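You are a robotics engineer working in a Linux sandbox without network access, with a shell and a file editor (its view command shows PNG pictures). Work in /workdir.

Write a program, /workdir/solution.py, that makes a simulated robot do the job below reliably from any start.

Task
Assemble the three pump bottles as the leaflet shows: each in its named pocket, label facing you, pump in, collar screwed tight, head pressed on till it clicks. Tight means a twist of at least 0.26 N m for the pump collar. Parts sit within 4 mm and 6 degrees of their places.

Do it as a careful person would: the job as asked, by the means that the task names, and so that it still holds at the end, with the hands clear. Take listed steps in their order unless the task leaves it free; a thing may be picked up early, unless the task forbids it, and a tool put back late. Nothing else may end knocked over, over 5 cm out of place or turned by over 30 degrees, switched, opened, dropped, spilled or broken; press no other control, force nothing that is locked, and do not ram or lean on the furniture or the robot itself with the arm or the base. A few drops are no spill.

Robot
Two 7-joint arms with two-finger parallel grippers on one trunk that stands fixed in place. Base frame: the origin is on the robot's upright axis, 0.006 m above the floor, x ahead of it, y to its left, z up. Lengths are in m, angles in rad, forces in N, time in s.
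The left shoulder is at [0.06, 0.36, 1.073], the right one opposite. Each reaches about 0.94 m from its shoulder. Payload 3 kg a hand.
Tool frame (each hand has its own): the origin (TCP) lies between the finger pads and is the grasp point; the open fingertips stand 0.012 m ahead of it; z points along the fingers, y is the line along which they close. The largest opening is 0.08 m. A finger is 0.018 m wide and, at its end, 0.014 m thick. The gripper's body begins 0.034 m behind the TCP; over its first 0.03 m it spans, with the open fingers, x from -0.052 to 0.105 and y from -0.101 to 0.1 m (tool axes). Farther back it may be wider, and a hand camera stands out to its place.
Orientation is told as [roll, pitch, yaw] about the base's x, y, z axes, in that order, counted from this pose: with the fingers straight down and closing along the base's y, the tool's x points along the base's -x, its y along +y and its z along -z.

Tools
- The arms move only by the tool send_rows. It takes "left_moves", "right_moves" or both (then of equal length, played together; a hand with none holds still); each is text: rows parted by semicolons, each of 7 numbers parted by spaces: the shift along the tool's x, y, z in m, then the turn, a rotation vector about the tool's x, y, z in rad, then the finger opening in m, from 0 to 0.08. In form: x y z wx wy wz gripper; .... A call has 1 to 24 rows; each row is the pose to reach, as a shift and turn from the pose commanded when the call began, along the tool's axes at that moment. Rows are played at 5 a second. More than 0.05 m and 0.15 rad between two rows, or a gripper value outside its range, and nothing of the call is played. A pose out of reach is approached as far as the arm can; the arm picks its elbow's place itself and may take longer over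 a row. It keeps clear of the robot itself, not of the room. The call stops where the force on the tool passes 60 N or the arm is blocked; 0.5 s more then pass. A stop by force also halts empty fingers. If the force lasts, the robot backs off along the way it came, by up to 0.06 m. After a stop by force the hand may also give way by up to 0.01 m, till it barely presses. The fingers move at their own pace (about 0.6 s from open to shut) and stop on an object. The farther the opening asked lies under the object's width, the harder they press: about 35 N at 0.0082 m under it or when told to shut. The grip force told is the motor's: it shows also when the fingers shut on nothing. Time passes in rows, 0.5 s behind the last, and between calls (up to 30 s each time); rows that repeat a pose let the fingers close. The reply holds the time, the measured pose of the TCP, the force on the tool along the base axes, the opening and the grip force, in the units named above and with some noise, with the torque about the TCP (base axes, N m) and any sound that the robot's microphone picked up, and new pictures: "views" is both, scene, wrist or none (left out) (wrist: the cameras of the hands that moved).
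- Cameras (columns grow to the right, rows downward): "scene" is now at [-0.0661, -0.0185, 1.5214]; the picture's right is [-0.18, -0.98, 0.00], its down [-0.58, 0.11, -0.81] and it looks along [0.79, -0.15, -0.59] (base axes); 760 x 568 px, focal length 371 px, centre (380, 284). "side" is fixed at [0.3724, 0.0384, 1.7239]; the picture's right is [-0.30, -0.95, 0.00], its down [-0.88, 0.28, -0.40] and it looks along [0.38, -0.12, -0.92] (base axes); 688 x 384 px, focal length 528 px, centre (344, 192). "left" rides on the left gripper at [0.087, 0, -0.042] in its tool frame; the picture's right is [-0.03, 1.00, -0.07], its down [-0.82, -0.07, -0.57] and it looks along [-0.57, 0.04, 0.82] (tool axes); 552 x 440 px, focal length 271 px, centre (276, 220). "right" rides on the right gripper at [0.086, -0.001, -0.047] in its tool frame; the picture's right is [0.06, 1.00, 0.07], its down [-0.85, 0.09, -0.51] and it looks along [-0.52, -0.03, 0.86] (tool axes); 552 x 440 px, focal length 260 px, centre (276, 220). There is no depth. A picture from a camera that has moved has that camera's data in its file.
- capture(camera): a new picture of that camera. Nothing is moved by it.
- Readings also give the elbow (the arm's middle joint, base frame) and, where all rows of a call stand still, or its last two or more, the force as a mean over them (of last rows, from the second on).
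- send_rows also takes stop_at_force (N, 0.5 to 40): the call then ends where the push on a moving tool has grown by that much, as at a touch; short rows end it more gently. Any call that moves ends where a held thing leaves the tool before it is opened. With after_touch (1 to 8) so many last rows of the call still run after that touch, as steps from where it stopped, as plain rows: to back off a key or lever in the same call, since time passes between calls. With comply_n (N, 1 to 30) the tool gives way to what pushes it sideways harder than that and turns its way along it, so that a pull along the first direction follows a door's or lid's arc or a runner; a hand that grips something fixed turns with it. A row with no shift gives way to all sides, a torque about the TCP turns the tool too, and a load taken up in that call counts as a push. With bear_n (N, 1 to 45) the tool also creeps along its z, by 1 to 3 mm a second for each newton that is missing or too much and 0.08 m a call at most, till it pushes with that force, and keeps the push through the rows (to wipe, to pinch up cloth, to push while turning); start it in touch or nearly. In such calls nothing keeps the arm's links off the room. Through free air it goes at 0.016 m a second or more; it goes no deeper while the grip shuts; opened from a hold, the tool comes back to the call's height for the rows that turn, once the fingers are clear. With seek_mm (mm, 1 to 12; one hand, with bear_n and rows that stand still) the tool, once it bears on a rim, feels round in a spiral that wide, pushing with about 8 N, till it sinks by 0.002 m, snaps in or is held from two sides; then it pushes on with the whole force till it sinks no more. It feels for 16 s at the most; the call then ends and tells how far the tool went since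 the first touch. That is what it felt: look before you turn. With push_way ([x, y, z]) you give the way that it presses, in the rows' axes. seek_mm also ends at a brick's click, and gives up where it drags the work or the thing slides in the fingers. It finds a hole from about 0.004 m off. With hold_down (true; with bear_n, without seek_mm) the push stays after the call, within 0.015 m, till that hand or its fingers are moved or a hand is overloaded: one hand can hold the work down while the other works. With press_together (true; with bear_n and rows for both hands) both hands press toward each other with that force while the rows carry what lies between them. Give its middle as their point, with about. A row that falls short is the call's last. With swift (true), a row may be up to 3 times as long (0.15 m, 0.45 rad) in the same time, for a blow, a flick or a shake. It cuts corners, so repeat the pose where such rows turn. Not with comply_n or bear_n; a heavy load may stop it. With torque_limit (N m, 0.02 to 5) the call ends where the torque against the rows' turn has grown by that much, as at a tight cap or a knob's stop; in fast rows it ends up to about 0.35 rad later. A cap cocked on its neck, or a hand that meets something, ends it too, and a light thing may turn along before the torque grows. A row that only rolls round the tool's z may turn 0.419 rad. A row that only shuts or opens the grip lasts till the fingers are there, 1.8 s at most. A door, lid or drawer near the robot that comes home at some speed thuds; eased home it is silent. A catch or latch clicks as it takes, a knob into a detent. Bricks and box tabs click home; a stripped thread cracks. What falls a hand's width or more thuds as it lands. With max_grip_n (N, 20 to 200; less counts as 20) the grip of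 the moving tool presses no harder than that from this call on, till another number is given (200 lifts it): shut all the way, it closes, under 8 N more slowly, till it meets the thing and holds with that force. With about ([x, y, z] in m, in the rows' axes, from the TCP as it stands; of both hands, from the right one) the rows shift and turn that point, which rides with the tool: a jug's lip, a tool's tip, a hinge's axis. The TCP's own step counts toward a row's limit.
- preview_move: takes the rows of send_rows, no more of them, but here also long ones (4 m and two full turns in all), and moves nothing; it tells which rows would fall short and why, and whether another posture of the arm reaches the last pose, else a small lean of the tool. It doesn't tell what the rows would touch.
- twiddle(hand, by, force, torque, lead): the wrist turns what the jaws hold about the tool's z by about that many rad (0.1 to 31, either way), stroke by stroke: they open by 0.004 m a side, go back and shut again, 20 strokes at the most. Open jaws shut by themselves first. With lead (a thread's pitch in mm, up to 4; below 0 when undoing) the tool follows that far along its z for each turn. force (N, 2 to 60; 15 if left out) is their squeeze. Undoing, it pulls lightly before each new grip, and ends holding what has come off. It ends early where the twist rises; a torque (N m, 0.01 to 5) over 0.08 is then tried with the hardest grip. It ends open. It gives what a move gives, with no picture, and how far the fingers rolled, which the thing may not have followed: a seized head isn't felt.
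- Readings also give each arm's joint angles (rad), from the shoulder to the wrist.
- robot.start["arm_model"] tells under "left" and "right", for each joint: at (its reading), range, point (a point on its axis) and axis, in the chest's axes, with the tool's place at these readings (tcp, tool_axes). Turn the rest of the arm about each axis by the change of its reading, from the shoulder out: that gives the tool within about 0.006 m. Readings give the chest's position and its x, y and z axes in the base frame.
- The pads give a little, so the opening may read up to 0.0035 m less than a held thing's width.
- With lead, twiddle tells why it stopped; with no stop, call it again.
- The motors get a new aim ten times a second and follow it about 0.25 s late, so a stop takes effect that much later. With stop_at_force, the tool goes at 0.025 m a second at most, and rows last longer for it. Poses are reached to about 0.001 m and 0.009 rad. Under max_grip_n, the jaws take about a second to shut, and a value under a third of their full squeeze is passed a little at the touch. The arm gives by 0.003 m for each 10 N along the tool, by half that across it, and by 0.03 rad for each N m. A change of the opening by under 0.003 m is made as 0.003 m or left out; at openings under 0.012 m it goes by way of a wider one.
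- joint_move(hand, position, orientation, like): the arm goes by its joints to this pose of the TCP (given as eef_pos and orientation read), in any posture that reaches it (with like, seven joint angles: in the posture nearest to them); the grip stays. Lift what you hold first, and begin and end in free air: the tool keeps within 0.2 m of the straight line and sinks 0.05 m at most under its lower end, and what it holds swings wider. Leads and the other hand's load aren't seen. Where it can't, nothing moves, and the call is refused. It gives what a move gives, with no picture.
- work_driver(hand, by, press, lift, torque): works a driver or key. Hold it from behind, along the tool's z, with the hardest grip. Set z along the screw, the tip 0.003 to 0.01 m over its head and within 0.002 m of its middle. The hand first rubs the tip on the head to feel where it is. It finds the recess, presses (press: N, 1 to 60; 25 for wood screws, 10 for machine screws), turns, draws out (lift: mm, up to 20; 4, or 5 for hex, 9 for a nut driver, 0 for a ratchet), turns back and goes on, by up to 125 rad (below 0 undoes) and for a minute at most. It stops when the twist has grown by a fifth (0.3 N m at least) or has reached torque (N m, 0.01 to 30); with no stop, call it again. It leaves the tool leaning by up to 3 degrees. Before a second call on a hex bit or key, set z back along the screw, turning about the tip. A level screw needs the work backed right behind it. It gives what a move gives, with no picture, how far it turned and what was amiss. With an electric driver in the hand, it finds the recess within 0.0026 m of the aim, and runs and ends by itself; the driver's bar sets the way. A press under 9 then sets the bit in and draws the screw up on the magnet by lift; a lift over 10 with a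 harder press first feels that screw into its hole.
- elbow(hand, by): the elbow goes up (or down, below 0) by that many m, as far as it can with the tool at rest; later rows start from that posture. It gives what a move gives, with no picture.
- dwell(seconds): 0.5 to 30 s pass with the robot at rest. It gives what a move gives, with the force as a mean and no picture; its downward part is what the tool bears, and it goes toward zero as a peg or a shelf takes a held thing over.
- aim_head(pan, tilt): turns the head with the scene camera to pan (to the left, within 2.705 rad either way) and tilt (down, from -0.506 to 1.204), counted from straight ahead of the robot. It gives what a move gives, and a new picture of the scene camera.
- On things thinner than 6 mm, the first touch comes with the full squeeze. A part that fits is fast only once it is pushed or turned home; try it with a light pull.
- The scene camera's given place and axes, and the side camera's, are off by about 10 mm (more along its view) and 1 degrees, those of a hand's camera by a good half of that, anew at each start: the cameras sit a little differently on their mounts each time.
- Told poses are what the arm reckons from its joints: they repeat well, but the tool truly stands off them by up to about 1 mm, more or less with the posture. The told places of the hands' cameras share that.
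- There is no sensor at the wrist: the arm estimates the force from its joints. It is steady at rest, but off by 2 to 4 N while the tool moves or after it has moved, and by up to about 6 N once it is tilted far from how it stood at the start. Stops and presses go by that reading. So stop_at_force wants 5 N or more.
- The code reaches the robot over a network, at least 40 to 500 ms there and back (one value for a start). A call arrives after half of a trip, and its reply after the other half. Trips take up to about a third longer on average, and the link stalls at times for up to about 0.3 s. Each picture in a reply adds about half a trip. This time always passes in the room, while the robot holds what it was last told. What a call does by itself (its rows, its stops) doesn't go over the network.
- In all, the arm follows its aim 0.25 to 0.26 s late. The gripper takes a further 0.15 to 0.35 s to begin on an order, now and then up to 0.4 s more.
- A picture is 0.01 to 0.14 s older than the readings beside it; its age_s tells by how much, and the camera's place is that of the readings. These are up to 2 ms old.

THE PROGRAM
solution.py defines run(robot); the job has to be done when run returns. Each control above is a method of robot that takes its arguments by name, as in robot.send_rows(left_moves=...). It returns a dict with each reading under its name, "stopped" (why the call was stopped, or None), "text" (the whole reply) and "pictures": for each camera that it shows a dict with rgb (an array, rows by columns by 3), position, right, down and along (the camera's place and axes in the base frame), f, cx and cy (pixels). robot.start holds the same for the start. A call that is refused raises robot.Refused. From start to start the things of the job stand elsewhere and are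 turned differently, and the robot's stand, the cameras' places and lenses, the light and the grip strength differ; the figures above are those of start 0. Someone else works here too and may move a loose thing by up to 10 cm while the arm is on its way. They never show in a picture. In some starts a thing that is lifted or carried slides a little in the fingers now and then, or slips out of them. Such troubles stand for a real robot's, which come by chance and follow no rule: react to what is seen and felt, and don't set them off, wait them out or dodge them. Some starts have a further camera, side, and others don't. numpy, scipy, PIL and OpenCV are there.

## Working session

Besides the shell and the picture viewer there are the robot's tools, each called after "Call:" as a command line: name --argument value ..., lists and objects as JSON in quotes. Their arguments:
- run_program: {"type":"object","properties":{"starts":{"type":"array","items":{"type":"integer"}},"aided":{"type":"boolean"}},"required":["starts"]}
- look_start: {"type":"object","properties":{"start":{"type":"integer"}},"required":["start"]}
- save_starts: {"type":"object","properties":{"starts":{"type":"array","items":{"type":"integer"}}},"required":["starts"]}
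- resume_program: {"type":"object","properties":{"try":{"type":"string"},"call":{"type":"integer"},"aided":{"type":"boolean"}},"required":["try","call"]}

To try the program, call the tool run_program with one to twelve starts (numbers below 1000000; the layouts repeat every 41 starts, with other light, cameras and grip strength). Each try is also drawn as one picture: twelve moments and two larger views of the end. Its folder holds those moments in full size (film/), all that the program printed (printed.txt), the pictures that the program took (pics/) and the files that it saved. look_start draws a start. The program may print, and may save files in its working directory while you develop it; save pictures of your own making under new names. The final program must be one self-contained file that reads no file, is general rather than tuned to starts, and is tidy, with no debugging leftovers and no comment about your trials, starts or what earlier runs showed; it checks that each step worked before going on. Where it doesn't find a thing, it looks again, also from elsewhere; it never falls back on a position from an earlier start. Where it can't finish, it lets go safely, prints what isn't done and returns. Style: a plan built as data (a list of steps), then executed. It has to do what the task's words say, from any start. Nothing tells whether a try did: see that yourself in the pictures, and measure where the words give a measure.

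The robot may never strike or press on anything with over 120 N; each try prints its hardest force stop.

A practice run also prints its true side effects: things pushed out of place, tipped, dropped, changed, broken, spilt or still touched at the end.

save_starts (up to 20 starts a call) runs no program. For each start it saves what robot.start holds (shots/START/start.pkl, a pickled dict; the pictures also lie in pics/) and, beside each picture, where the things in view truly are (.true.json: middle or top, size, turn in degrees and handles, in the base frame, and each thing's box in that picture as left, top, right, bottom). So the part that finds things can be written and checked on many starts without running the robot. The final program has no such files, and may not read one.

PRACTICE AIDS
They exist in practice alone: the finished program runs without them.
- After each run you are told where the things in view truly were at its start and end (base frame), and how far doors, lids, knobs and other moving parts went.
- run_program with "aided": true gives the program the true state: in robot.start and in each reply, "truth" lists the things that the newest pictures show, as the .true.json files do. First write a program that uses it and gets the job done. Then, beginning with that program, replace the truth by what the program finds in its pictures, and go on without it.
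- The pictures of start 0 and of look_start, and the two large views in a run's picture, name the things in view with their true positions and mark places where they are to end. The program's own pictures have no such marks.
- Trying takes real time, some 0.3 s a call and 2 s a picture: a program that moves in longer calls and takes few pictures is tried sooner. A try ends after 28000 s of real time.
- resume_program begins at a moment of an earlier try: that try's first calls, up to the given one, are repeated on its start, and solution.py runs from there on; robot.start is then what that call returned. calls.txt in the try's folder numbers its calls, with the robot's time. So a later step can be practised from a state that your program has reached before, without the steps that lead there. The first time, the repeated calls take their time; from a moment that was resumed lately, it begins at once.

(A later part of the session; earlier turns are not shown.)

View /workdir/view/a.png

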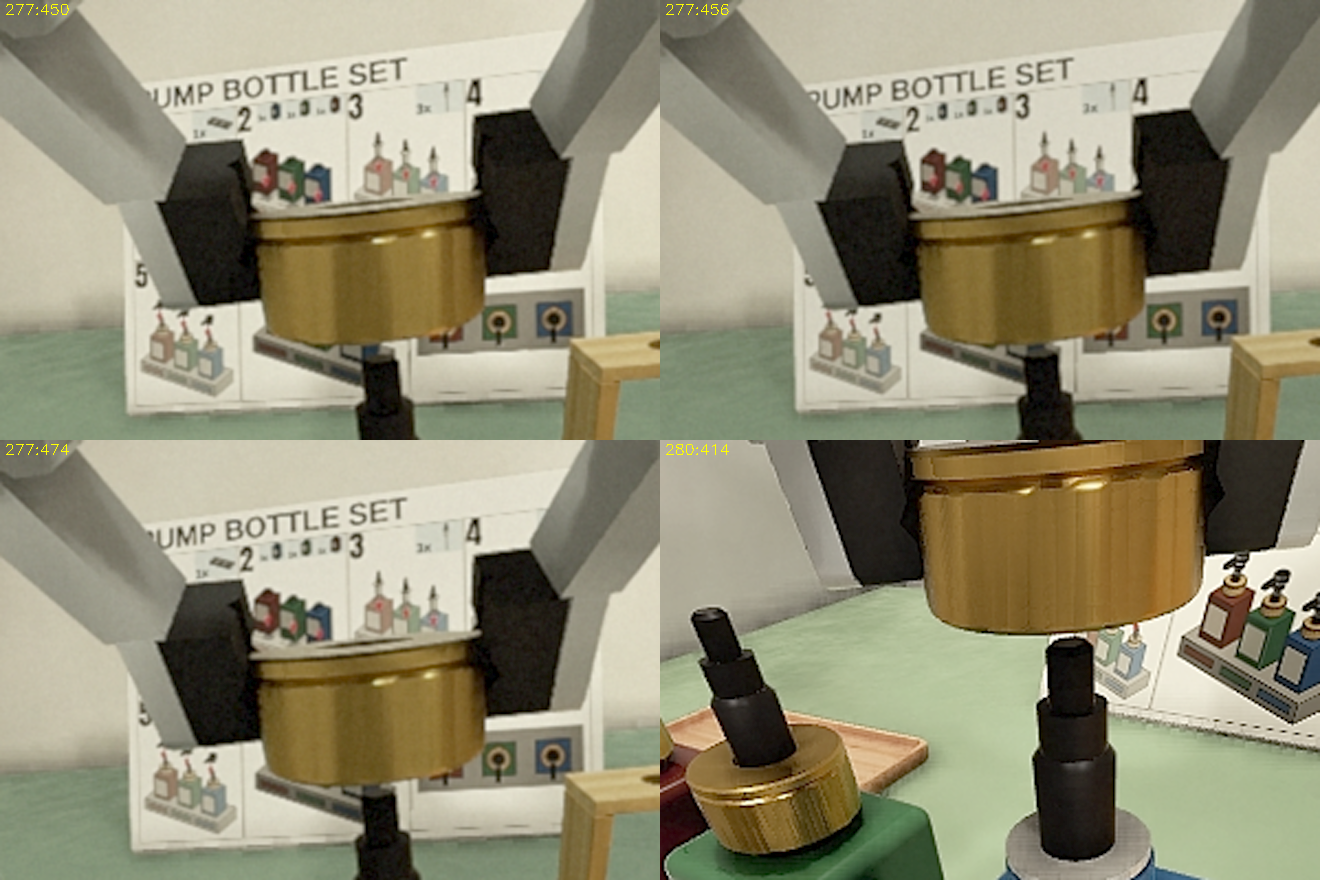

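```bash
cd /workdir && cat src/60_hands.py
```

```text
# ---------------------------------------------------------------- looking, taking and putting

@contextlib.contextmanager
def trying(transfer, part):
    """Note a grip that ends in a trouble, so that another is preferred the next time."""
    try:
        yield
    except Trouble:
        part.failed_grips += (transfer.tool,)
        raise


class Hands:
    """The two arms at the bench. One works at a time, while the other waits aside or steadies the work."""

    def __init__(self, robot):
        self.arms = self.left, self.right = Arm(robot, "left"), Arm(robot, "right")
        self.bench = Bench()
        self.glances = itertools.cycle((0, 0.4, -0.4))

    def park(self, *arms):
        for arm in arms:
            if not arm.is_at(arm.home):
                arm.move(*route(self.bench, arm, arm.gate))
                arm.fold()

    def travel(self, arm, goal):
        self.park(*(other for other in self.arms if other is not arm and not other.steadying))
        arm.move(*route(self.bench, arm, goal))
        arm.keep_elbow_up()

    def look(self, target, azimuths, distance=0.28, pitch=0.6, arms=None):
        """Pictures of a point from those of these directions that a hand can get to."""
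        views = []
        for azimuth in azimuths:
            options = []
            for arm in arms or [arm for arm in self.arms if arm.held] or self.arms:
                if not arm.held:
                    arm.opening = WIDE_OPEN
                nearest = itertools.islice(vantages(self.bench, arm, target, distance, azimuth, pitch), 3)
                options += [(cost + apart(tool, arm.pose) + apart(tool, arm.home), arm, tool) for cost, tool in nearest]
            if options:
                _, arm, tool = min(options, key=lambda option: option[0])
                self.travel(arm, tool)
                views.append(arm.picture())
        return views

    def find_front(self, thing, views):
        """Turn a bottle's or the holder's frame to its label or its name plates, with more looks if need be."""
        bench, looked_at = self.bench, set()
        while True:
            if thing is bench.holder:
                evidence, bench.order = bench.read_plates(views)
            else:
                evidence = bench.read_label(thing, views) + thing.blank_sides
            azimuths = wrap(yaw_of(thing.pose) + np.pi / 2 + thing.shape.period * np.arange(len(evidence)))
            doubtful = set(np.flatnonzero(evidence > -0.5))
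            if evidence.max() > 1 or len(doubtful) == 1 or doubtful <= looked_at:
                break
            side = min(doubtful - looked_at, key=lambda side: abs(azimuths[side]) - evidence[side])
            looked_at.add(side)
            views = views + self.look(thing.at + 0.03 * Z, [0.75 * azimuths[side]], pitch=0.8)
        thing.pose = thing.pose @ pose(turn=evidence.argmax() * thing.shape.period * Z)
        thing.blank_sides = np.roll(np.clip(evidence, -0.4, 0), -evidence.argmax())

    def find(self, thing):
        """Look for a thing that is not where it was, from several sides."""
        bench = self.bench
        thing.lost, thing.blank_sides = True, 0.0
        middle = upright(*thing.at[:2], bench.table)
        views = self.look(middle[:3, 3], np.add((0.6, -0.6), next(self.glances)), 0.36, 0.45)
        if not bench.spot_anywhere(thing, views, middle, 0.18):
            raise Trouble(f"the {thing.name} is not to be found")
        if thing.kind in ("holder", "bottle") and not bench.load(thing) and not thing.lying:
            self.find_front(thing, views)

    def approach(self, part, seat, arms):
        """Bring an open hand over a part, and see that the part is still there and the way to it clear."""
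        bench = self.bench
        for least in (CLEARLY_SEEN if part.shape is HOLDER else SEEN, SEEN, SEEN, SEEN):
            if part.lost:
                self.find(part.rests_on if part.shape is PUMP and part.rests_on is bench.tray else part)
            transfer = plan_transfer(bench, arms, part, seat)
            if transfer is None:
                raise OutOfReach(f"no hand can bring the {part.name} to its place")
            arm, planned = transfer.arm, part.pose
            arm.opening = transfer.opening
            with trying(transfer, part):
                self.travel(arm, transfer.path[-1])
            view = arm.picture()
            if part.rests_on is bench.tray:
                bench.refresh_tray(view)
            part.lost = not bench.spot(part, [view], least=least)
            gaps = bench.clearance(part.pose @ inverse(planned) @ transfer.path, arm.opening, (part,))
            if not part.lost and apart(part.pose, planned) < 0.005 and gaps.min() >= 0:
                return transfer
        raise Trouble(f"the {part.name} does not stay in its place")

    def take(self, part, seat, arms=None):
        """Pick a part up in a way that suits its seat."""
        transfer = self.approach(part, seat, arms or self.arms)
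        arm, grip = transfer.arm, part.pose @ transfer.tool
        with trying(transfer, part):
            arm.move(shifted(grip, HOVER * transfer.way), step=0.025)
            arm.reach(grip, part.name)
            arm.grip(transfer.width, part.name)
        arm.held, arm.held_pose, arm.transfer, part.rests_on = part, inverse(arm.pose) @ part.pose, transfer, None
        arm.move(shifted(grip, (handling_of(part).lift or HOVER) * transfer.way), step=0.012)
        return arm

    def deliver(self):
        """Put what is held where it was meant to go."""
        for arm in self.arms:
            if arm.held:
                self.put(arm, arm.transfer.seat)

    def present(self, arm, seat):
        """Bring the held part over its seat, and line the two up by the camera."""
        bench, entry = self.bench, handling_of(arm.held).entry * Z
        for _ in range(4):
            self.travel(arm, shifted(seat.pose, entry) @ inverse(arm.held_pose))
            if not seat.support:
                return
            view = arm.picture()
            bench.spot_in_hand(arm, view)
            if not all(bench.spot(each, [view]) for each in dict.fromkeys((bench.holder, seat.support))):
                self.find(bench.holder)
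            goal = shifted(seat.pose, entry) @ inverse(arm.held_pose)
            if arm.is_at(goal, 0.005):
                arm.settle(goal)
                return
        raise Trouble(f"the {arm.held.name} does not line up with its place")

    def put(self, arm, seat):
        """Lower the held part onto its seat by touch, and let go."""
        part, highest = arm.held, seat.pose[2, 3] + handling_of(arm.held).proud
        self.present(arm, seat)
        goal = seat.pose @ inverse(arm.held_pose)
        if part.shape is HEAD and seat.support:
            self.push_onto_stem(arm, goal, seat.support)
        elif arm.feel(shifted(goal, -0.004 * Z), force=7) and part.at[2] > highest:
            arm.seek()
            if part.at[2] > highest:
                raise Trouble(f"the {part.name} does not go home")
        self.let_go(arm, part, seat)

    def push_onto_stem(self, arm, goal, bottle):
        """Touch the stem with the rim of the held head, then around its middle, and shove where it sinks in."""
        def touch(ahead, aside, height):
            tool = shifted(goal, 0.0013 * (ahead * np.cross(Z, goal[:3, 1]) + aside * goal[:3, 1]))
            arm.move(*(shifted(each, (height - each[2, 3]) * Z) for each in (arm.pose, tool)))
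            if not arm.feel(shifted(tool, -0.007 * Z), force=6, step=0.002):
                raise Trouble(f"the {arm.held.name} does not meet the stem")
            return arm.pose[2, 3]

        grid = sorted(itertools.product(range(-3, 4), ROW), key=lambda spot: np.hypot(spot[0] - 0.1, 1.6 * spot[1]))
        rim, depths = touch(0, 3.5, goal[2, 3] + 0.015), []
        for spot in (*grid, None):
            aim = spot or grid[np.argmax(np.exp(-cdist(grid, grid) ** 2) @ (depths - np.median(depths)))]
            depths.append(rim - touch(*aim, rim + 0.003))
            if spot and depths[-1] < 0.0009:
                continue
            if arm.shove(0.002) or (arm.pose[2, 3] > rim - 0.003 and arm.shove(0.003)):
                return
            if self.pulls_along(arm, bottle, rim + 0.006 - arm.pose[2, 3]):
                return
            rim, before = touch(0, 3.5, rim + 0.005), rim
            if before - rim > 0.0015:
                break
        arm.transfer.seat = arm.transfer.origin
        raise Trouble(f"the {arm.held.name} does not go onto the stem and is taken anew")

    def pulls_along(self, arm, bottle, lift):
        """Try a held head with a light pull: if the bottle's collar comes along, set it down again."""
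        low, collar = arm.pose, next(part for part in self.bench.load(bottle) if part.shape is COLLAR)
        arm.move(shifted(low, lift * Z), step=0.004)
        seen = self.bench.spot_on_axis(collar, shifted(collar.pose, 0.004 * Z), [arm.picture()])
        fast = seen.at[2] > collar.at[2] + 0.0035
        if fast:
            arm.feel(low)
        return fast

    def let_go(self, arm, part, seat):
        """Open the hand, and see from a little higher that the part stays on its seat and not on a pad."""
        grip, part.rests_on, part.lost = arm.pose, seat.support, True
        arm.release()
        for wipe in (0, 0.008, -0.008):
            if wipe:
                arm.feel(grip)
                arm.feel(grip @ pose(wipe * X))
            arm.move(shifted(grip, 0.018 * Z), step=0.01)
            if self.sits(part, seat, [arm.picture()]):
                arm.move(within_reach(arm, shifted(grip, HOVER * Z)), step=0.02)
                return
        raise Trouble(f"the {part.name} does not sit in its place")

    def sits(self, part, seat, views):
        """Whether the pictures show a part on its seat."""
        bench, part.pose = self.bench, seat.pose
        if seat.support:
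            bench.holder.lost = not bench.spot(bench.holder, views)
            seen = bench.spot_on_axis(part, seat.pose, views)
            part.lost = seen.agreement < SEEN or norm(seen.at - part.at) > handling_of(part).proud
            part.pose = part.pose if part.lost else upright(*part.at, yaw_of(seen.pose))
        else:
            part.lost = not bench.spot(part, views)
        return not part.lost

    def back_off(self):
        """After a trouble, lift the working hand clear."""
        for arm in self.arms:
            with contextlib.suppress(Trouble):
                if not arm.is_at(arm.home):
                    if not arm.held and arm.opening == 0:
                        arm.release()
                    if arm.pose[2, 3] < self.bench.table + 0.28:
                        arm.feel(shifted(arm.pose, HOVER * way_out(self.bench, arm)), force=30)

    def catch_up(self):
        """Find the holder if it may have moved, and put down what is still held."""
        holder = self.bench.holder
        if holder and (holder.lost or self.bench.load(holder) and any(arm.wary for arm in self.arms)):
            self.find(holder)
        self.deliver()

    def withdraw(self):
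        """Set down what is still held where it came from, and take the hands away."""
        for arm in sorted(self.arms, key=lambda arm: not arm.held):
            with contextlib.suppress(Trouble):
                if arm.held:
                    self.put(arm, arm.transfer.origin)
            with contextlib.suppress(Trouble):
                if arm.held:
                    arm.feel(shifted(arm.pose, -0.3 * Z))
                    arm.release()
            self.back_off()
            with contextlib.suppress(Trouble):
                self.park(arm)
```

```bash
cd /workdir && cat src/70_job.py
```

```text
# ---------------------------------------------------------------- the steps of the job

STROKE, FREE_THREAD = 2.35, 10.0
LEAST_TWIST, TIGHT_ENOUGH, TIGHT = 0.26, 0.40, 0.48
STIFFNESS = 3600
SEAT_HEIGHTS = {"pump": BOTTLE_TOP, "collar": BOTTLE_TOP - COLLAR_LOOSE, "head": BOTTLE_TOP + STEM_TOP - HEAD_DEPTH}


def neck_height(bottle):
    """How high the TCP is over a bottle's foot when the fingers hold its collar, with the palm clear of the stem."""
    return (BOTTLE_TOP + STEM_TOP) * bottle.scale - 0.029


class Job(Hands):
    def __init__(self, robot):
        super().__init__(robot)
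        self.viewpoints = itertools.cycle([(0, 0, 0), (0.04, 0.05, -0.04), (-0.03, -0.05, 0.03), (0.06, -0.03, 0.02)])
        self.chosen, self.turned, self.holder_slides = {}, dict.fromkeys(ROW, 0.0), False

    def survey(self):
        bench = self.bench = Bench()
        offset, views = next(self.viewpoints), []
        for arm, sides in ((self.right, (-0.05, -0.3)), (self.left, (0.18, 0.45))):
            arm.balance, arm.mount_error, arm.opening = None, np.zeros(6), WIDE_OPEN
            for side in sides:
                self.travel(arm, tool_pose(np.add((0.62, side, 1.1), offset), lean=-0.15))
                views.append(arm.picture())
        views.sort(key=lambda view: view.eye[1])
        bench.find_holder(views)
        bench.find_parts(views[2:], views[:2])
        bench.map_table(views)
        bottles = [thing for thing in bench.things if thing.kind == "bottle"]
        among_bottles = np.mean([bottle.at for bottle in bottles], axis=0) + 0.06 * Z
        views += self.look(among_bottles, (-1.1, 0, 1.1), arms=[self.left])
        views += self.look(bench.holder.at, (0.5,), arms=[self.right])
        views += self.look(bench.tray.at + 0.06 * Z, yaw_of(bench.tray.pose) + np.array([2.4, 1.5]), 0.25,
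                           arms=[self.right])
        bench.calibrate(views, 0.03)
        bench.map_table(views)
        bench.set_height(self.touch_table(), views)
        bench.bottle_spots = np.array([bottle.at for bottle in bottles])
        for thing in (bench.holder, *bottles):
            self.find_front(thing, views)

    def touch_table(self):
        """The table's height, from a light touch of the shut fingers on a bare spot."""
        bench, arm = self.bench, self.right
        spots = GROUND[bench.room > 0.03][::5] + bench.table * Z
        for spot in spots[np.argsort(norm(spots - bench.holder.at + 0.15 * X + 0.1 * Y))]:
            tool = tool_pose(spot + FINGERTIP * Z)
            if path_cost(bench, arm, rising(shifted(tool, 0.012 * Z), 0.05), 0, ()) < 0.15:
                arm.opening = 0.0
                self.travel(arm, shifted(tool, 0.06 * Z))
                arm.feel(shifted(tool, 0.02 * Z))
                if arm.feel(shifted(tool, -0.012 * Z), force=6, step=0.002) and arm.is_at(tool, 0.008):
                    arm.send([STILL] * 6, bear_n=7)
                    height = arm.pose[2, 3] - FINGERTIP
                    arm.move(shifted(tool, HOVER * Z))
                    return height
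                break
        raise Trouble("the table was not felt where it is seen")

    def face_holder(self):
        bench = self.bench
        place = next((place for place in holder_places(bench, self.left, self.right)[:40]
                      if plan_transfer(bench, self.arms, bench.holder, Seat(None, place))), None)
        if place is None:
            raise Trouble("there is no room to turn the holder")
        if place is not bench.holder.pose:
            self.bring(bench.holder, Seat(None, place))
        views = self.look_from_front(bench.holder.at)
        bench.holder.lost = not bench.spot(bench.holder, views)
        evidence, bench.order = bench.read_plates(views)
        if bench.holder.lost or evidence[0] <= 0:
            self.find(bench.holder)
            raise Trouble("the name plates are not to be seen in front")

    def look_from_front(self, target, azimuths=(0,)):
        return self.look(target, np.add(azimuths, wrap(yaw_of(self.bench.holder.pose) - FACING_ROBOT)), pitch=0.75)

    def bring(self, part, seat, stopovers=2):
        """Get a part onto its seat, if need be by way of other places."""
        if seat.support and part.lost and apart(part.pose, seat.pose) < 0.02:
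            part.rests_on = seat.support
            if not self.sits(part, seat, self.look_from_front(seat.pose[:3, 3], (0.5, -0.5))):
                part.rests_on = None
        if seat.support and part.rests_on is seat.support:
            return
        try:
            self.take(part, seat)
            self.deliver()
        except OutOfReach:
            stop = stopovers and part.shape.tip and plan_stopover(self.bench, self.arms, part, seat)
            if not stop:
                raise
            was_lying = part.lying
            self.take(part, stop)
            self.deliver()
            part.lost = was_lying
            self.bring(part, seat, stopovers - 1)

    def bottle_at(self, place):
        return self.bench.named(f"{self.bench.order[ROW.index(place)]} bottle")

    def seat_bottle(self, place):
        bench, bottle = self.bench, self.bottle_at(place)
        self.bring(bottle, Seat(bench.holder, bench.pocket(place)))
        views = self.look_from_front(bottle.at + 0.05 * Z)
        bench.spot(bench.holder, views)
        self.find_front(bottle, views)
        if abs(yaw_of(inverse(bench.holder.pose) @ bottle.pose)) > 0.1:
            bottle.rests_on = None
            raise Trouble("the label does not face the front")

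    def seat_for(self, kind, place):
        return Seat(self.bottle_at(place), pose(self.bench.scale * SEAT_HEIGHTS[kind] * Z))

    def mount(self, kind, place):
        """Put the handiest loose part of a kind on a bottle."""
        bench, seat = self.bench, self.seat_for(kind, place)
        part = self.chosen.get((kind, place))
        if part is None or not (part.lost or part.rests_on is seat.support):
            self.chosen[kind, place] = None
            costs = {part: getattr(plan_transfer(bench, self.arms, part, seat), "cost", np.inf)
                     for part in bench.things if part.kind == kind and part not in self.chosen.values()}
            part = self.chosen[kind, place] = min(costs, key=costs.get)
            if kind == "collar" and costs[part] > AWKWARD:
                with contextlib.suppress(OutOfReach):
                    self.rake(part, place)
                self.deliver()
        self.bring(part, seat)

    def rake(self, collar, place):
        """Draw a collar away from the rack with the tube of a pump."""
        bench, pump = self.bench, self.chosen["pump", place]
        goal = rake_goal(bench, self.arms, collar, self.seat_for("collar", place))
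        plan_rake(bench, self.right, inverse(tool_pose(PUMP_GRIP * Z)), collar, goal)
        arm = self.take(pump, self.seat_for("pump", place), [self.right])
        outside, over, *stroke = plan_rake(bench, arm, arm.held_pose, collar, goal)
        self.travel(arm, outside)
        arm.move(over, step=0.015)
        view, planned = arm.picture(), collar.at - pump.to_base(-TUBE_LENGTH * Z)
        bench.spot_in_hand(arm, view)
        if bench.spot(collar, [view]):
            change = collar.at - pump.to_base(-TUBE_LENGTH * Z) - planned
            arm.settle(shifted(over, change))
            arm.move(*(shifted(corner, change) for corner in stroke), step=0.006)
        arm.move(outside, step=0.015)
        collar.pose, collar.failed_grips = pose(goal), ()
        collar.lost = not bench.spot(collar, [arm.picture()])

    def reach_neck(self, arm, bottle, yaw, lean=0.0):
        """Bring the open fingers around the neck of a bottle in the holder; returns their pose."""
        bench, height = self.bench, neck_height(bottle)
        arm.opening = COLLAR_WIDTH * bench.scale + 0.01
        self.travel(arm, tool_pose(bottle.at + (height + 0.055) * Z, yaw, lean))
        view = arm.picture()
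        bench.holder.lost = not (bench.spot(bench.holder, [view]) and bench.spot(bottle, [view]))
        if bench.holder.lost:
            raise Trouble("the holder is not where it was")
        tool = tool_pose(bottle.at + height * Z, yaw, lean)
        arm.settle(shifted(tool, 0.05 * Z))
        arm.reach(tool, bottle.name)
        return tool

    def steady(self, place):
        """Hold an outer bottle with the hand on its side, leaning away from the other hand, if there is room."""
        bench, bottle, arm = self.bench, self.bottle_at(place), self.arms[place > 0]
        attitude = yaw_of(bench.holder.pose) - FACING_ROBOT - 1.15 * arm.sign, 0.5
        path = rising(tool_pose(bottle.at + neck_height(bottle) * Z, *attitude), HOVER)
        if path_cost(bench, arm, path, 0.06, (bottle, *bench.load(bottle))) < 3:
            self.reach_neck(arm, bottle, *attitude)
            arm.grip((COLLAR_WIDTH if self.turned[place] else NECK_WIDTH) * bench.scale, bottle.name)
            arm.steadying = True

    def screw_collar(self, place):
        bench, bottle, collar = self.bench, self.bottle_at(place), self.chosen["collar", place]
        sunk = min(COLLAR_LOOSE + THREAD_PITCH * self.turned[place] / (2 * np.pi), COLLAR_TIGHT)
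        collar.pose = bottle.pose @ pose(bench.scale * (BOTTLE_TOP - sunk) * Z)
        if place and self.holder_slides:
            self.steady(-place)
        free = [arm for arm in self.arms if not arm.steadying]
        neck, front = bottle.at + neck_height(bottle) * Z, yaw_of(bench.holder.pose) - FACING_ROBOT
        sweeps = {arm: front - arm.sign * np.pi / 2 + np.linspace(STROKE, -STROKE, 5) / 2 for arm in free}
        arm = min(free, key=lambda arm: 0.3 * arm.is_at(arm.home)
                  + max(arm.strain(tool_pose(neck, yaw)) for yaw in sweeps[arm]))
        start, idle = self.reach_neck(arm, bottle, sweeps[arm][0]), [arm.twist]
        for _ in range(12):
            arm.grip(COLLAR_WIDTH * bench.scale, collar.name)
            idle.append(arm.twist)
            self.turned[place] += STROKE
            if self.turned[place] < FREE_THREAD:
                tight = self.run_down(arm, idle)
            else:
                tight = self.tighten(arm, np.median(idle), watch=len(free) > 1)
            arm.release()
            arm.roll_to(start)
            if tight:
                self.let_go(arm, collar, Seat(bottle, pose(bench.scale * (BOTTLE_TOP - COLLAR_TIGHT) * Z)))
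                self.back_off()
                return
        raise Trouble("the collar does not get tight")

    @staticmethod
    def run_down(arm, idle):
        """One brisk stroke along the free part of the thread."""
        rows = [((0.002 + THREAD_PITCH * turn / (2 * np.pi)) * Z, turn * Z) for turn in np.linspace(0, STROKE, 9)]
        arm.send([*rows, (rows[-1][0] - rows[0][0], rows[-1][1])], torque_limit=0.6)
        idle.append(arm.twist)

    def tighten(self, arm, idle, watch):
        """Turn in small steps, bearing down so that the holder stays; tells whether the twist reached its measure.

        A watched holder that is seen to turn along is borne down on harder, and turned back in the end.
        """
        holder = self.bench.holder
        turned, twists, stops, drags, placed = 0, [0] * 6, 0, 0, holder.pose
        bearing_down = [(press / STIFFNESS * Z, 0 * Z) for press in (15, 25, 35)]
        arm.send(bearing_down)
        while turned < STROKE and drags < 2 and np.mean(twists[-3:]) < TIGHT and np.mean(twists[-6:]) < TIGHT_ENOUGH:
            seated = drags or np.mean(twists[-4:]) > 0.15 or np.mean(twists[-2:]) > 0.15 or twists[-1] > 0.22
            press = 50 if drags else min(40, arm.reading("finger_force")) if seated else 27
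            missing = press - arm.reading("ft_force")[2]
            step = 0.1 if not seated else 0.035 if missing < 7 else 0.01
            if arm.send([(np.clip(missing / STIFFNESS, -0.004, 0.004) * Z, step * Z)]):
                stops += 1
                if stops > 2 or arm.send(bearing_down):
                    raise Trouble("the hand was stopped on the collar")
            turned += step
            twists.append(arm.twist - idle)
            if watch and len(twists) % 3 == 0:
                drags += self.holder_drag(arm, holder.pose) > 0.05
        arm.send([(0 * Z, -0.015 * Z)] * 5, bear_n=1)
        dragged = watch and self.holder_drag(arm, placed)
        if dragged > 0.06:
            arm.send([(0 * Z, -turn * Z) for turn in np.linspace(0, dragged + 0.03, 10)])
            self.bench.move(holder, placed)
            known, self.holder_slides = self.holder_slides, True
            if not known and np.mean(twists[-3:]) < TIGHT_ENOUGH:
                raise Trouble("the holder turns along and has to be held")
        return turned < STROKE and np.mean(twists[-3:]) > LEAST_TWIST

    def holder_drag(self, arm, since):
        """How far a new picture shows the holder turned along from an earlier pose."""
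        self.bench.spot(self.bench.holder, [arm.picture()], least=0)
        return -yaw_of(inverse(since) @ self.bench.holder.pose)

    def press_head(self, place):
        """Press a head home and level with the shut fingertips, and feel its height."""
        bench, head, seat = self.bench, self.chosen["head", place], self.seat_for("head", place)
        top = seat.pose[:3, 3] + (HEAD_TOP * bench.scale + FINGERTIP) * Z
        ways = [(arm, tool_pose(top, yaw_of(seat.pose) - FACING_ROBOT, lean)) for arm in self.arms for lean in LEANS]
        arm, tool = min(ways, key=lambda way: strain_cost(way[0].strain(shifted(way[1], 0.03 * Z)))
                        + way[0].is_at(way[0].home) + 30 * tilt_of(way[1] @ FINGERS_DOWN))
        arm.opening = 0.0
        self.travel(arm, shifted(tool, 0.03 * Z))
        arm.move(shifted(tool, 0.012 * Z), step=0.01)
        for step in (0.002, 0.003):
            arm.feel(shifted(tool, -0.004 * Z))
            arm.shove(step)
            proud = arm.pose[2, 3] - top[2]
            if proud < 0.003:
                break
        arm.move(shifted(tool, 0.03 * Z), step=0.01)
        if abs(proud) > 0.003 or not self.sits(head, seat, [arm.picture()]):
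            raise Trouble("the head does not go home")

    def aim_spout(self, place):
        """Turn a head on its stem, if its spout does not point to the front."""
        head, seat, size = self.chosen["head", place], self.seat_for("head", place), self.bench.scale
        tool = tool_pose(HEAD_GRIP * size * Z, -FACING_ROBOT)
        for _ in range(3):
            if abs(yaw_of(inverse(seat.pose) @ head.pose)) < 0.05:
                return
            arm = min(self.arms, key=lambda arm: arm.strain(seat.pose @ tool) + 0.3 * arm.is_at(arm.home))
            arm.opening = HEAD_WIDTH * size + 0.012
            self.travel(arm, shifted(head.pose @ tool, 0.04 * Z))
            arm.reach(head.pose @ tool, head.name)
            arm.grip(HEAD_WIDTH * size, head.name)
            arm.move(seat.pose @ tool)
            self.let_go(arm, head, seat)
        raise Trouble("the spout does not turn to the front")

    def inspect(self):
        """See the whole set from two sides: the spouts in front, and every part in its place."""
        bench = self.bench
        views = self.look_from_front(bench.holder.at + 0.09 * Z, (0.5, -0.5))
        if not bench.spot(bench.holder, views):
            self.find(bench.holder)
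            raise Trouble("the holder is not where it was")
        for place in ROW:
            head, seat = self.chosen["head", place], self.seat_for("head", place)
            if self.sits(head, seat, views) and abs(yaw_of(inverse(seat.pose) @ head.pose)) > 0.07:
                self.aim_spout(place)
                raise Trouble("a spout had to be turned")
        for part in bench.load(bench.holder):
            seen = fitted(part, part.pose, views, bench.things, FLOATING)
            if part.shape is not PUMP and (seen.agreement < SEEN or norm(seen.at - part.at) > 0.004):
                raise Trouble(f"the {part.name} does not sit as it should")


@dataclass(frozen=True)
class Step:
    what: str
    action: object
    arguments: tuple = ()
    any_order: bool = False


POCKETS = dict(zip(ROW, ("left", "middle", "right")))
PLAN = [Step("look over the table", Job.survey),
        Step("set the holder with its name plates to the front", Job.face_holder),
        *(Step(f"stand the {POCKETS[place]} bottle in its pocket", Job.seat_bottle, (place,), any_order=True)
          for place in ROW[::-1]),
        *(Step(f"put the {POCKETS[place]} pump in", Job.mount, ("pump", place)) for place in ROW),
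        *(step for place in ROW for step in (
            Step(f"lay the {POCKETS[place]} collar on", Job.mount, ("collar", place)),
            Step(f"screw the {POCKETS[place]} collar tight", Job.screw_collar, (place,)))),
        *(step for place in ROW for step in (
            Step(f"put the {POCKETS[place]} head on", Job.mount, ("head", place)),
            Step(f"press the {POCKETS[place]} head home", Job.press_head, (place,)),
            Step(f"point the {POCKETS[place]} spout to the front", Job.aim_spout, (place,)))),
        Step("check the finished set", Job.inspect)]
ATTEMPTS = 5


def carry_out(job, step):
    """Try a step, and again after a trouble; tells whether it was done."""
    for _ in range(ATTEMPTS):
        try:
            job.catch_up()
            step.action(job, *step.arguments)
            job.left.wary = job.right.wary = False
            return True
        except Trouble as trouble:
            print(f"Trying to {step.what}: {trouble}.")
            job.back_off()
    return False


def run(robot):
    job, undone = Job(robot), list(PLAN)
    while undone:
        due = list(itertools.takewhile(lambda step: step.any_order, undone)) or undone[:1]
        done = next((step for step in due if carry_out(job, step)), None)
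        if done is None:
            break
        undone.remove(done)
    job.withdraw()
    print(f"Not done: {'; '.join(step.what for step in undone)}." if undone else "The three bottles are assembled.")
```

```bash
cd /workdir && cat src/40_bench.py
```

```text
# ---------------------------------------------------------------- what is known of the table

SEEN, CLEARLY_SEEN = 0.42, 0.65
STANDING = np.diag((0.02, 0.02, 0, 0, 0, 0.3))
LYING = np.diag((0.02, 0.02, 0.005, 0.2, 0.2, 0.3))
FLOATING = np.diag((0.03, 0.03, 0.02, 0, 0, 0.3))
ON_AXIS = np.diag((0.0001, 0.0001, 0.01, 0, 0, 0.1))
COCKED = np.diag((0.0005, 0.0005, 0.001, 0.1, 0.1, 0.1))
HELD_FIRM = np.diag((0, 0.0005, 0.003, 0, 0, 0))
HELD_PUSHED = np.diag((0.003, 0.0005, 0.003, 0, 0, 0))
HELD_TURNED = np.diag((0.0002, 0.0005, 0.003, 0.01, 0.1, 0.1))
MOUNT_SLACK = (0.005, 0.007)
CELL = 0.005
GROUND = np.stack(np.meshgrid(np.arange(0.4, 1.1, CELL), np.arange(-0.6, 0.8, CELL), 0, indexing="ij"), -1)[:, :, 0]


def ground_cells(points):
    cells = np.round((points[..., :2] - GROUND[0, 0, :2]) / CELL).astype(int)
    return tuple(np.clip(cells[..., axis], 0, GROUND.shape[axis] - 1) for axis in range(2))


def front_grid(xs, zs, depth):
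    """Points on a thing's front, in its own frame, row by row."""
    return np.array([[(x, -depth, z) for x in xs] for z in zs])


class Bench:
    """Where the things are, and where there is room."""

    def __init__(self):
        self.things, self.table, self.scale = [], 0.0, 1.0
        self.holder = self.tray = None
        self.order = COLOURS
        self.room = np.zeros(GROUND.shape[:2])
        self.backdrop = self.bottle_spots = np.zeros((0, 3))

    def named(self, name):
        return next(thing for thing in self.things if thing.name == name)

    def load(self, thing):
        """Everything that rests on a thing."""
        direct = [other for other in self.things if other.rests_on is thing]
        return direct + [more for other in direct for more in self.load(other)]

    def move(self, thing, to):
        change = to @ inverse(thing.pose)
        for each in (thing, *self.load(thing)):
            each.pose = change @ each.pose

    def pocket(self, place):
        """A bottle's pose in the holder's frame."""
        return pose(self.scale * (place * POCKET_PITCH * X + POCKET_FLOOR * Z))

    def add(self, names, shape, views, at, reach, rests_on=None):
        """Find so many standing things of a shape around a point."""
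        sample = Thing(names[0], shape, scale=self.scale, rests_on=rests_on)
        stances = [upright(*at, yaw) for yaw in shape.yaws()]
        sightings, found = search(sample, views, self.things, stances, reach, FLOATING, tries=3 * len(names) + 1), []
        for seen in sorted(sightings, key=lambda seen: -agreement(seen, views, self.things, by_paint=0.6)):
            if seen.agreement > 0.7 * SEEN and all(apart(seen.pose, other.pose) > 0.02 for other in found):
                found.append(seen)
        if len(found) < len(names):
            raise Trouble(f"the {names[len(found)]} is not to be seen")
        found = [replace(seen, name=name, pose=upright(*seen.at[:2], at[2], yaw_of(seen.pose)))
                 for seen, name in zip(found, names)]
        self.things += found
        return found

    def find_holder(self, views):
        stances = [upright(0.77, 0.1, height, yaw) for height in (0.70, 0.74, 0.78) for yaw in HOLDER.yaws()]
        sightings = [seen for view in views[1:-1]
                     for seen in search(Thing("holder", HOLDER), [view], [], stances, 0.24, FLOATING, tries=2)]
        self.holder = max(sightings, key=lambda seen: seen.agreement, default=None)
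        if self.holder is None or self.holder.agreement < SEEN:
            raise Trouble("the holder is not to be seen")
        self.things = [self.holder]
        self.calibrate(views, 0.06)

    def find_parts(self, left_views, right_views):
        (x, y, _), floor = self.holder.at, self.table + TRAY_FLOOR * self.scale
        for colour in COLOURS:
            self.add([f"{colour} bottle"], BOTTLES[colour], left_views, (x - 0.05, y + 0.3, floor), 0.3)
        ordinals = ("first", "second", "third")
        pumps = self.add([f"{which} pump" for which in ordinals], PUMP, right_views,
                         (x, y - 0.3, self.table + RACK_TOP * self.scale), 0.24)
        right, middle, left = sorted((pump.at for pump in pumps), key=lambda at: at[1])
        if norm(left + right - 2 * middle) > 0.02:
            raise Trouble("the pumps are not to be seen in their rack")
        rack = upright(*middle[:2], self.table, np.arctan2(*(right - left)[1::-1]))
        self.tray = Thing("pump tray", PUMP_TRAY, rack @ pose(-RACK_LINE * self.scale * Y), self.scale)
        self.things.append(self.tray)
        for pump in pumps:
            pump.rests_on = self.tray
        for name, shape in (("collar", COLLAR), ("head", HEAD)):
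            self.add([f"{which} {name}" for which in ordinals], shape, right_views,
                     self.tray.to_base((0, -0.03, TRAY_FLOOR)), 0.14, self.tray)

    def calibrate(self, views, reach):
        """Fit the things, their scale, the table's height and the cameras' mounts to all views at once."""
        guides = {}
        for thing, view in itertools.product(self.things, views):
            if thing is not self.tray and len(view.edges(thing, self.things)) > 0.6 * len(thing.outline(view.eye)):
                for seen in search(thing, [view], self.things, [thing.pose], reach, FLOATING, tries=2)[:1]:
                    if seen.agreement > SEEN:
                        guides[thing, view] = seen
        if len({view for _, view in guides}) < len(views) / 2:
            raise Trouble("the pictures do not agree")
        fit(self.things, views, self.things, STANDING, (0.05, 0.1), MOUNT_SLACK, (30, 20, 10, 6, 4, 3), guides)
        fit(self.things, views, self.things, STANDING, (0.01, 0.02), MOUNT_SLACK)
        self.table, self.scale = self.holder.at[2], self.holder.scale

    def set_height(self, table, views):
        """Take the table's height from a touch, and fit the cameras' mounts to that."""
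        for share in (0.5, 1):
            rise = share * (table - self.table)
            self.table += rise
            for thing in self.things:
                thing.pose = shifted(thing.pose, rise * Z)
            fit(self.things, views, self.things, STANDING, (0, 0.02), MOUNT_SLACK)
        self.scale = self.holder.scale

    def map_table(self, views):
        """Note how much bare table there is around each spot, and what stands behind the work."""
        points = (GROUND + self.table * Z).reshape(-1, 3)
        looks, green, wood = np.zeros((3, len(points)))
        table_red, table_blue, _ = tints(TABLE_GREEN)
        for view in views:
            seen, colours = view.sees(points, self.things), view.colours(points)
            red, blue, _ = tints(colours)
            looks += seen
            green += seen & (abs(red - table_red + 0.02) < 0.09) & (abs(blue - table_blue + 0.03) < 0.15)
            wood += seen & (red - blue > 0.3) & (red > 0.05)
        under = [(abs(thing.to_own(points)[:, :2]) < thing.shape.points[:, :2].max(axis=0) + rim).all(axis=1)
                 for thing, rim in ((self.holder, 0.008), (self.tray, 0.004), (self.holder, 0.05))]
        bare = (green > 0.45 * looks) | under[0] | (under[2] & (looks == 0))
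        bare = ndimage.median_filter(bare.reshape(self.room.shape), 5)
        self.room = CELL * ndimage.distance_transform_edt(np.pad(bare & ~under[1].reshape(bare.shape), 1))[1:-1, 1:-1]
        low = bare | ((green + wood > 0.4 * looks) | under[1]).reshape(bare.shape)
        behind = ndimage.binary_opening(~low & (GROUND[..., 0] > self.holder.at[0]), iterations=5)
        behind = np.logical_or.accumulate(ndimage.binary_propagation(behind & (GROUND[..., 0] > 1.0), mask=behind))
        face = GROUND[behind & ~ndimage.binary_erosion(behind, border_value=1)][::2]
        self.backdrop = np.vstack([face + (self.table + height) * Z for height in np.arange(0.03, 0.28, 0.03)])

    def face_tints(self, thing, turn, grid, views):
        """For each view that shows a side of a thing: how squarely it does, and the tints on a grid there."""
        side = replace(thing, pose=thing.pose @ pose(turn=turn * Z))
        points = side.to_base(grid)
        for view in views:
            facing = unit(points.mean(axis=(0, 1)) - view.eye) @ side.pose[:3, 1]
            if facing > 0.25 and view.sees(points.reshape(-1, 3), self.things).all():
                yield facing, np.array(tints(view.colours(points)))

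    def read_label(self, bottle, views):
        """Evidence for the label on each of a bottle's sides: above 0 it is there, at 0 the side is unseen."""
        grid = front_grid(np.linspace(-0.015, 0.015, 7), (0.030, 0.041, 0.083, 0.093), 0.026)
        evidence = np.zeros(4)
        for side in range(4):
            for facing, (_, _, light) in self.face_tints(bottle, side * np.pi / 2, grid, views):
                lighter = min(np.median(light[1] - light[0]), np.median(light[2] - light[3]))
                evidence[side] += facing * np.clip(lighter / 0.08 - 1, -1, 2)
        return evidence

    def read_plates(self, views):
        """Evidence for the name plates on the holder's front and back, with the order of their colours."""
        grid = front_grid(POCKET_PITCH * (np.arange(36) / 12 - 1.5 + 1 / 24), (0.015, 0.024, 0.031), 0.046)
        hues = {"brown": (0.8, -0.3), "green": (-0.8, -0.5), "blue": (-0.4, 0.9)}
        orders = list(itertools.permutations(COLOURS))
        evidence = np.zeros((2, len(orders)))
        for side in range(2):
            for facing, tint in self.face_tints(self.holder, side * np.pi, grid, views):
                plates = np.median((tint[:2, :2].mean(axis=1) - tint[:2, 2]).reshape(2, 3, 12)[..., 2:-2], axis=-1).T
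                match = np.array([np.sum((plates - plates.mean(axis=0)) * [hues[colour] for colour in order])
                                  for order in orders])
                evidence[side] += facing * np.maximum(match / 0.1 - 1, -1)
        return evidence.max(axis=1), orders[evidence.max(axis=0).argmax()]

    def spot(self, thing, views, reach=0.012, stances=None, least=SEEN):
        """Look for a thing, with what rests on it, around where it is believed to be; tells whether it is there."""
        load = self.load(thing)
        for bottle in (other for other in load if other.rests_on is self.holder):
            self.move(bottle, thing.pose @ self.pocket(round(thing.to_own(bottle.at)[0] / POCKET_PITCH)))
        others = [other for other in self.things if other is not thing and other not in load and not other.lost]
        rivals = [other for other in others if other.kind == thing.kind]
        slack = STANDING * (1, 1, 1, 1, 1, thing.shape.period > 0 and thing.rests_on is not self.holder)
        whole, pivot = thing.joined(load), pose(views[0].tool[:3, 3] if load and views else thing.at)
        if stances:
            sightings = [seen for poses in stances for seen in search(
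                whole, views, others, poses, reach, LYING if tilt_of(poses[0]) else slack, tries=6)]
        else:
            sightings = search(whole, views, others, [thing.pose], reach, slack, tries=1) + [
                fitted(whole, pivot @ pose(turn=turn * Z) @ inverse(pivot) @ thing.pose, views, others, slack)
                for turn in ((0, 0.05, -0.05, 0.12, -0.12, 0.2, -0.2, 0.28, -0.28) if slack[5, 5] else (0,))]
        for seen in best_first(sightings):
            thing.agreement = seen.agreement
            if seen.agreement < least:
                break
            if all(apart(seen.pose, rival.pose) > 0.019 * self.scale for rival in rivals):
                turn = 0 if seen.lying else yaw_of(inverse(thing.pose) @ seen.pose)
                self.move(thing, seen.pose @ pose(turn=(wrap(turn, whole.shape.period or 1e-6) - turn) * Z))
                thing.lost = False
                return True
        return False

    def spot_anywhere(self, thing, views, middle, reach):
        """Look for a thing that stands, or else has fallen over, on the table, on a tray or on the holder."""
        levels = ((0, TRAY_FLOOR), (POCKET_FLOOR, HOLDER_TOP))[:1 + (apart(middle, self.holder.pose) < 0.18)]
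        standing = [[middle @ upright(0, 0, floor * self.scale, yaw)
                     for floor in floors for yaw in thing.joined(self.load(thing)).shape.yaws()]
                    for floors in ([(0,)] if thing is self.holder else levels)]
        fallen = [[middle @ upright(0, 0, floor, yaw) @ thing.tipped(share) for yaw in np.arange(0, 2 * np.pi, 0.18)]
                  for floor, share in ((0.003, 1), (HOLDER_TOP, 1), (0.003, 0.75)) if thing.shape.tip]
        return (self.spot(thing, views, reach, standing, CLEARLY_SEEN if fallen else SEEN)
                or bool(fallen) and self.spot(thing, views, reach, standing + fallen))

    def refresh_tray(self, view):
        """Take the places of the rack and of the parts near the hand anew from a close picture."""
        things = [thing for thing in self.load(self.tray) if apart(thing.pose, view.tool) < 0.1]
        rack = self.tray.to_base([(x, RACK_LINE - 0.021, RACK_TOP + 0.001) for x in np.linspace(-0.1, 0.1, 9)])
        for thing in things + [self.tray] * bool(view.sees(rack, self.things).mean() > 0.4):
            seen = fitted(thing, thing.pose, [view], self.things, STANDING)
            if seen.agreement > 0.6:
                thing.pose = seen.pose

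    def spot_on_axis(self, part, frame, views):
        """The best sighting of a part at a pose or a little above it; a head may also be turned or cocked."""
        slack = ON_AXIS * (1, 1, 1, 1, 1, part.shape.period > 0)
        turns = (0, 0.2, -0.2, 0.4, -0.4, 0.6, -0.6) if part.shape is HEAD else (0,)
        sightings = [fitted(part, frame @ upright(0, 0, rise, turn), views, self.things, slack)
                     for rise in (-0.003, 0, 0.003, 0.006, 0.009) for turn in turns]
        if part.shape is HEAD and best_first(sightings)[0].agreement < SEEN:
            sightings += [fitted(part, frame @ pose(0.007 * Z, 0.25 * level(way)), views, self.things, COCKED)
                          for way in ALL_ROUND[::4]]
        return best_first(sightings)[0]

    def spot_in_hand(self, arm, view):
        """See whether the held part has slid between the fingers, or has turned."""
        part, tool = arm.held, arm.pose
        axes = linalg.block_diag(np.column_stack([tool[:3, :2], Z]), tool[:3, :3])
        axes[:3] += np.cross(axes[3:].T, part.at - tool[:3, 3]).T
        axes[:, 5] *= part.shape.period > 0
        slid = [shifted(part.pose, -drop * Z) for drop in (0, 0.003, 0.006, 0.009)]
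        pushed = [shifted(guess, 0.004 * side * tool[:3, 0]) for guess in slid[:3] for side in SIDES]
        turns = [angle * axis for angle in (0.12, -0.12, 0.26, -0.26) for axis in (Y, Z)[:1 + (part.shape.period > 0)]]
        turned = [tool @ pose(turn=turn) @ inverse(tool) @ guess for guess in slid[::2] for turn in turns]
        cases = ((slid, HELD_FIRM, 0), (pushed, HELD_PUSHED, 0.07), (turned, HELD_TURNED, 0.12))
        doubts = {fitted(part, guess, [view], self.things, axes @ slack): doubt
                  for guesses, slack, doubt in cases for guess in guesses}
        seen = max(doubts, key=lambda seen: seen.agreement - doubts[seen])
        part.agreement = seen.agreement
        if seen.agreement > SEEN:
            part.pose, arm.held_pose = seen.pose, inverse(tool) @ seen.pose

    def free_radius(self, spots, part):
        """For each spot, the horizontal distance to the nearest foot of anything but this part."""
        points = np.vstack([thing.to_base(thing.shape.points) for thing in self.things if thing is not part])
        return norm((spots[:, None] - points[points[:, 2] < self.table + 0.04])[..., :2]).min(axis=1)

    def within_span(self, tool):
        """Whether a hand stays over the span of the work, beside which a wall may stand."""
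        return all((side * carry(tool, HAND_CORNERS)[:, 1]).max()
                   < max(0.57, *(side * thing.at[1] + 0.14 for thing in self.things)) for side in SIDES)

    def clearance_of(self, arm, poses):
        held = arm.held and replace(arm.held, pose=arm.held_pose)
        return self.clearance(poses, max(arm.opening, arm.width), (arm.held,), held).min()

    def clearance(self, poses, opening, ignored=(), held=None):
        """For each tool pose, the least distance of the hand and of what it holds from everything else."""
        points = np.vstack([self.backdrop] + [thing.to_base(thing.shape.points)
                                              for thing in self.things if thing not in ignored])
        bodies = [(pose(), 1.0, (*HAND_BODY, *fingers_at(round(opening, 3))))]
        if held is not None:
            bodies.append((held.pose, held.scale, held.shape.prisms))
        poses = np.asarray(poses)
        points = points[cdist(poses[:, :3, 3], points).min(axis=0) < 0.29]
        lowest = (poses[:, 2, :3] @ HAND_CORNERS.T).min(axis=1) + poses[:, 2, 3]
        gaps = np.minimum(0.05, 0.008 + lowest - self.table - TRAY_FLOOR)
        for offset, scale, prisms in bodies:
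            centres = scale * np.array([prism.centre for prism in prisms])
            radii = scale * np.array([prism.radius for prism in prisms])
            for index, frame in enumerate(poses @ offset):
                for prism, close in zip(prisms, cdist(carry(frame, centres), points) < radii[:, None] + 0.025):
                    if close.any():
                        own = (points[close] - frame[:3, 3]) @ frame[:3, :3] / scale
                        gaps[index] = min(gaps[index], scale * prism.distance(own).min())
        return gaps
```

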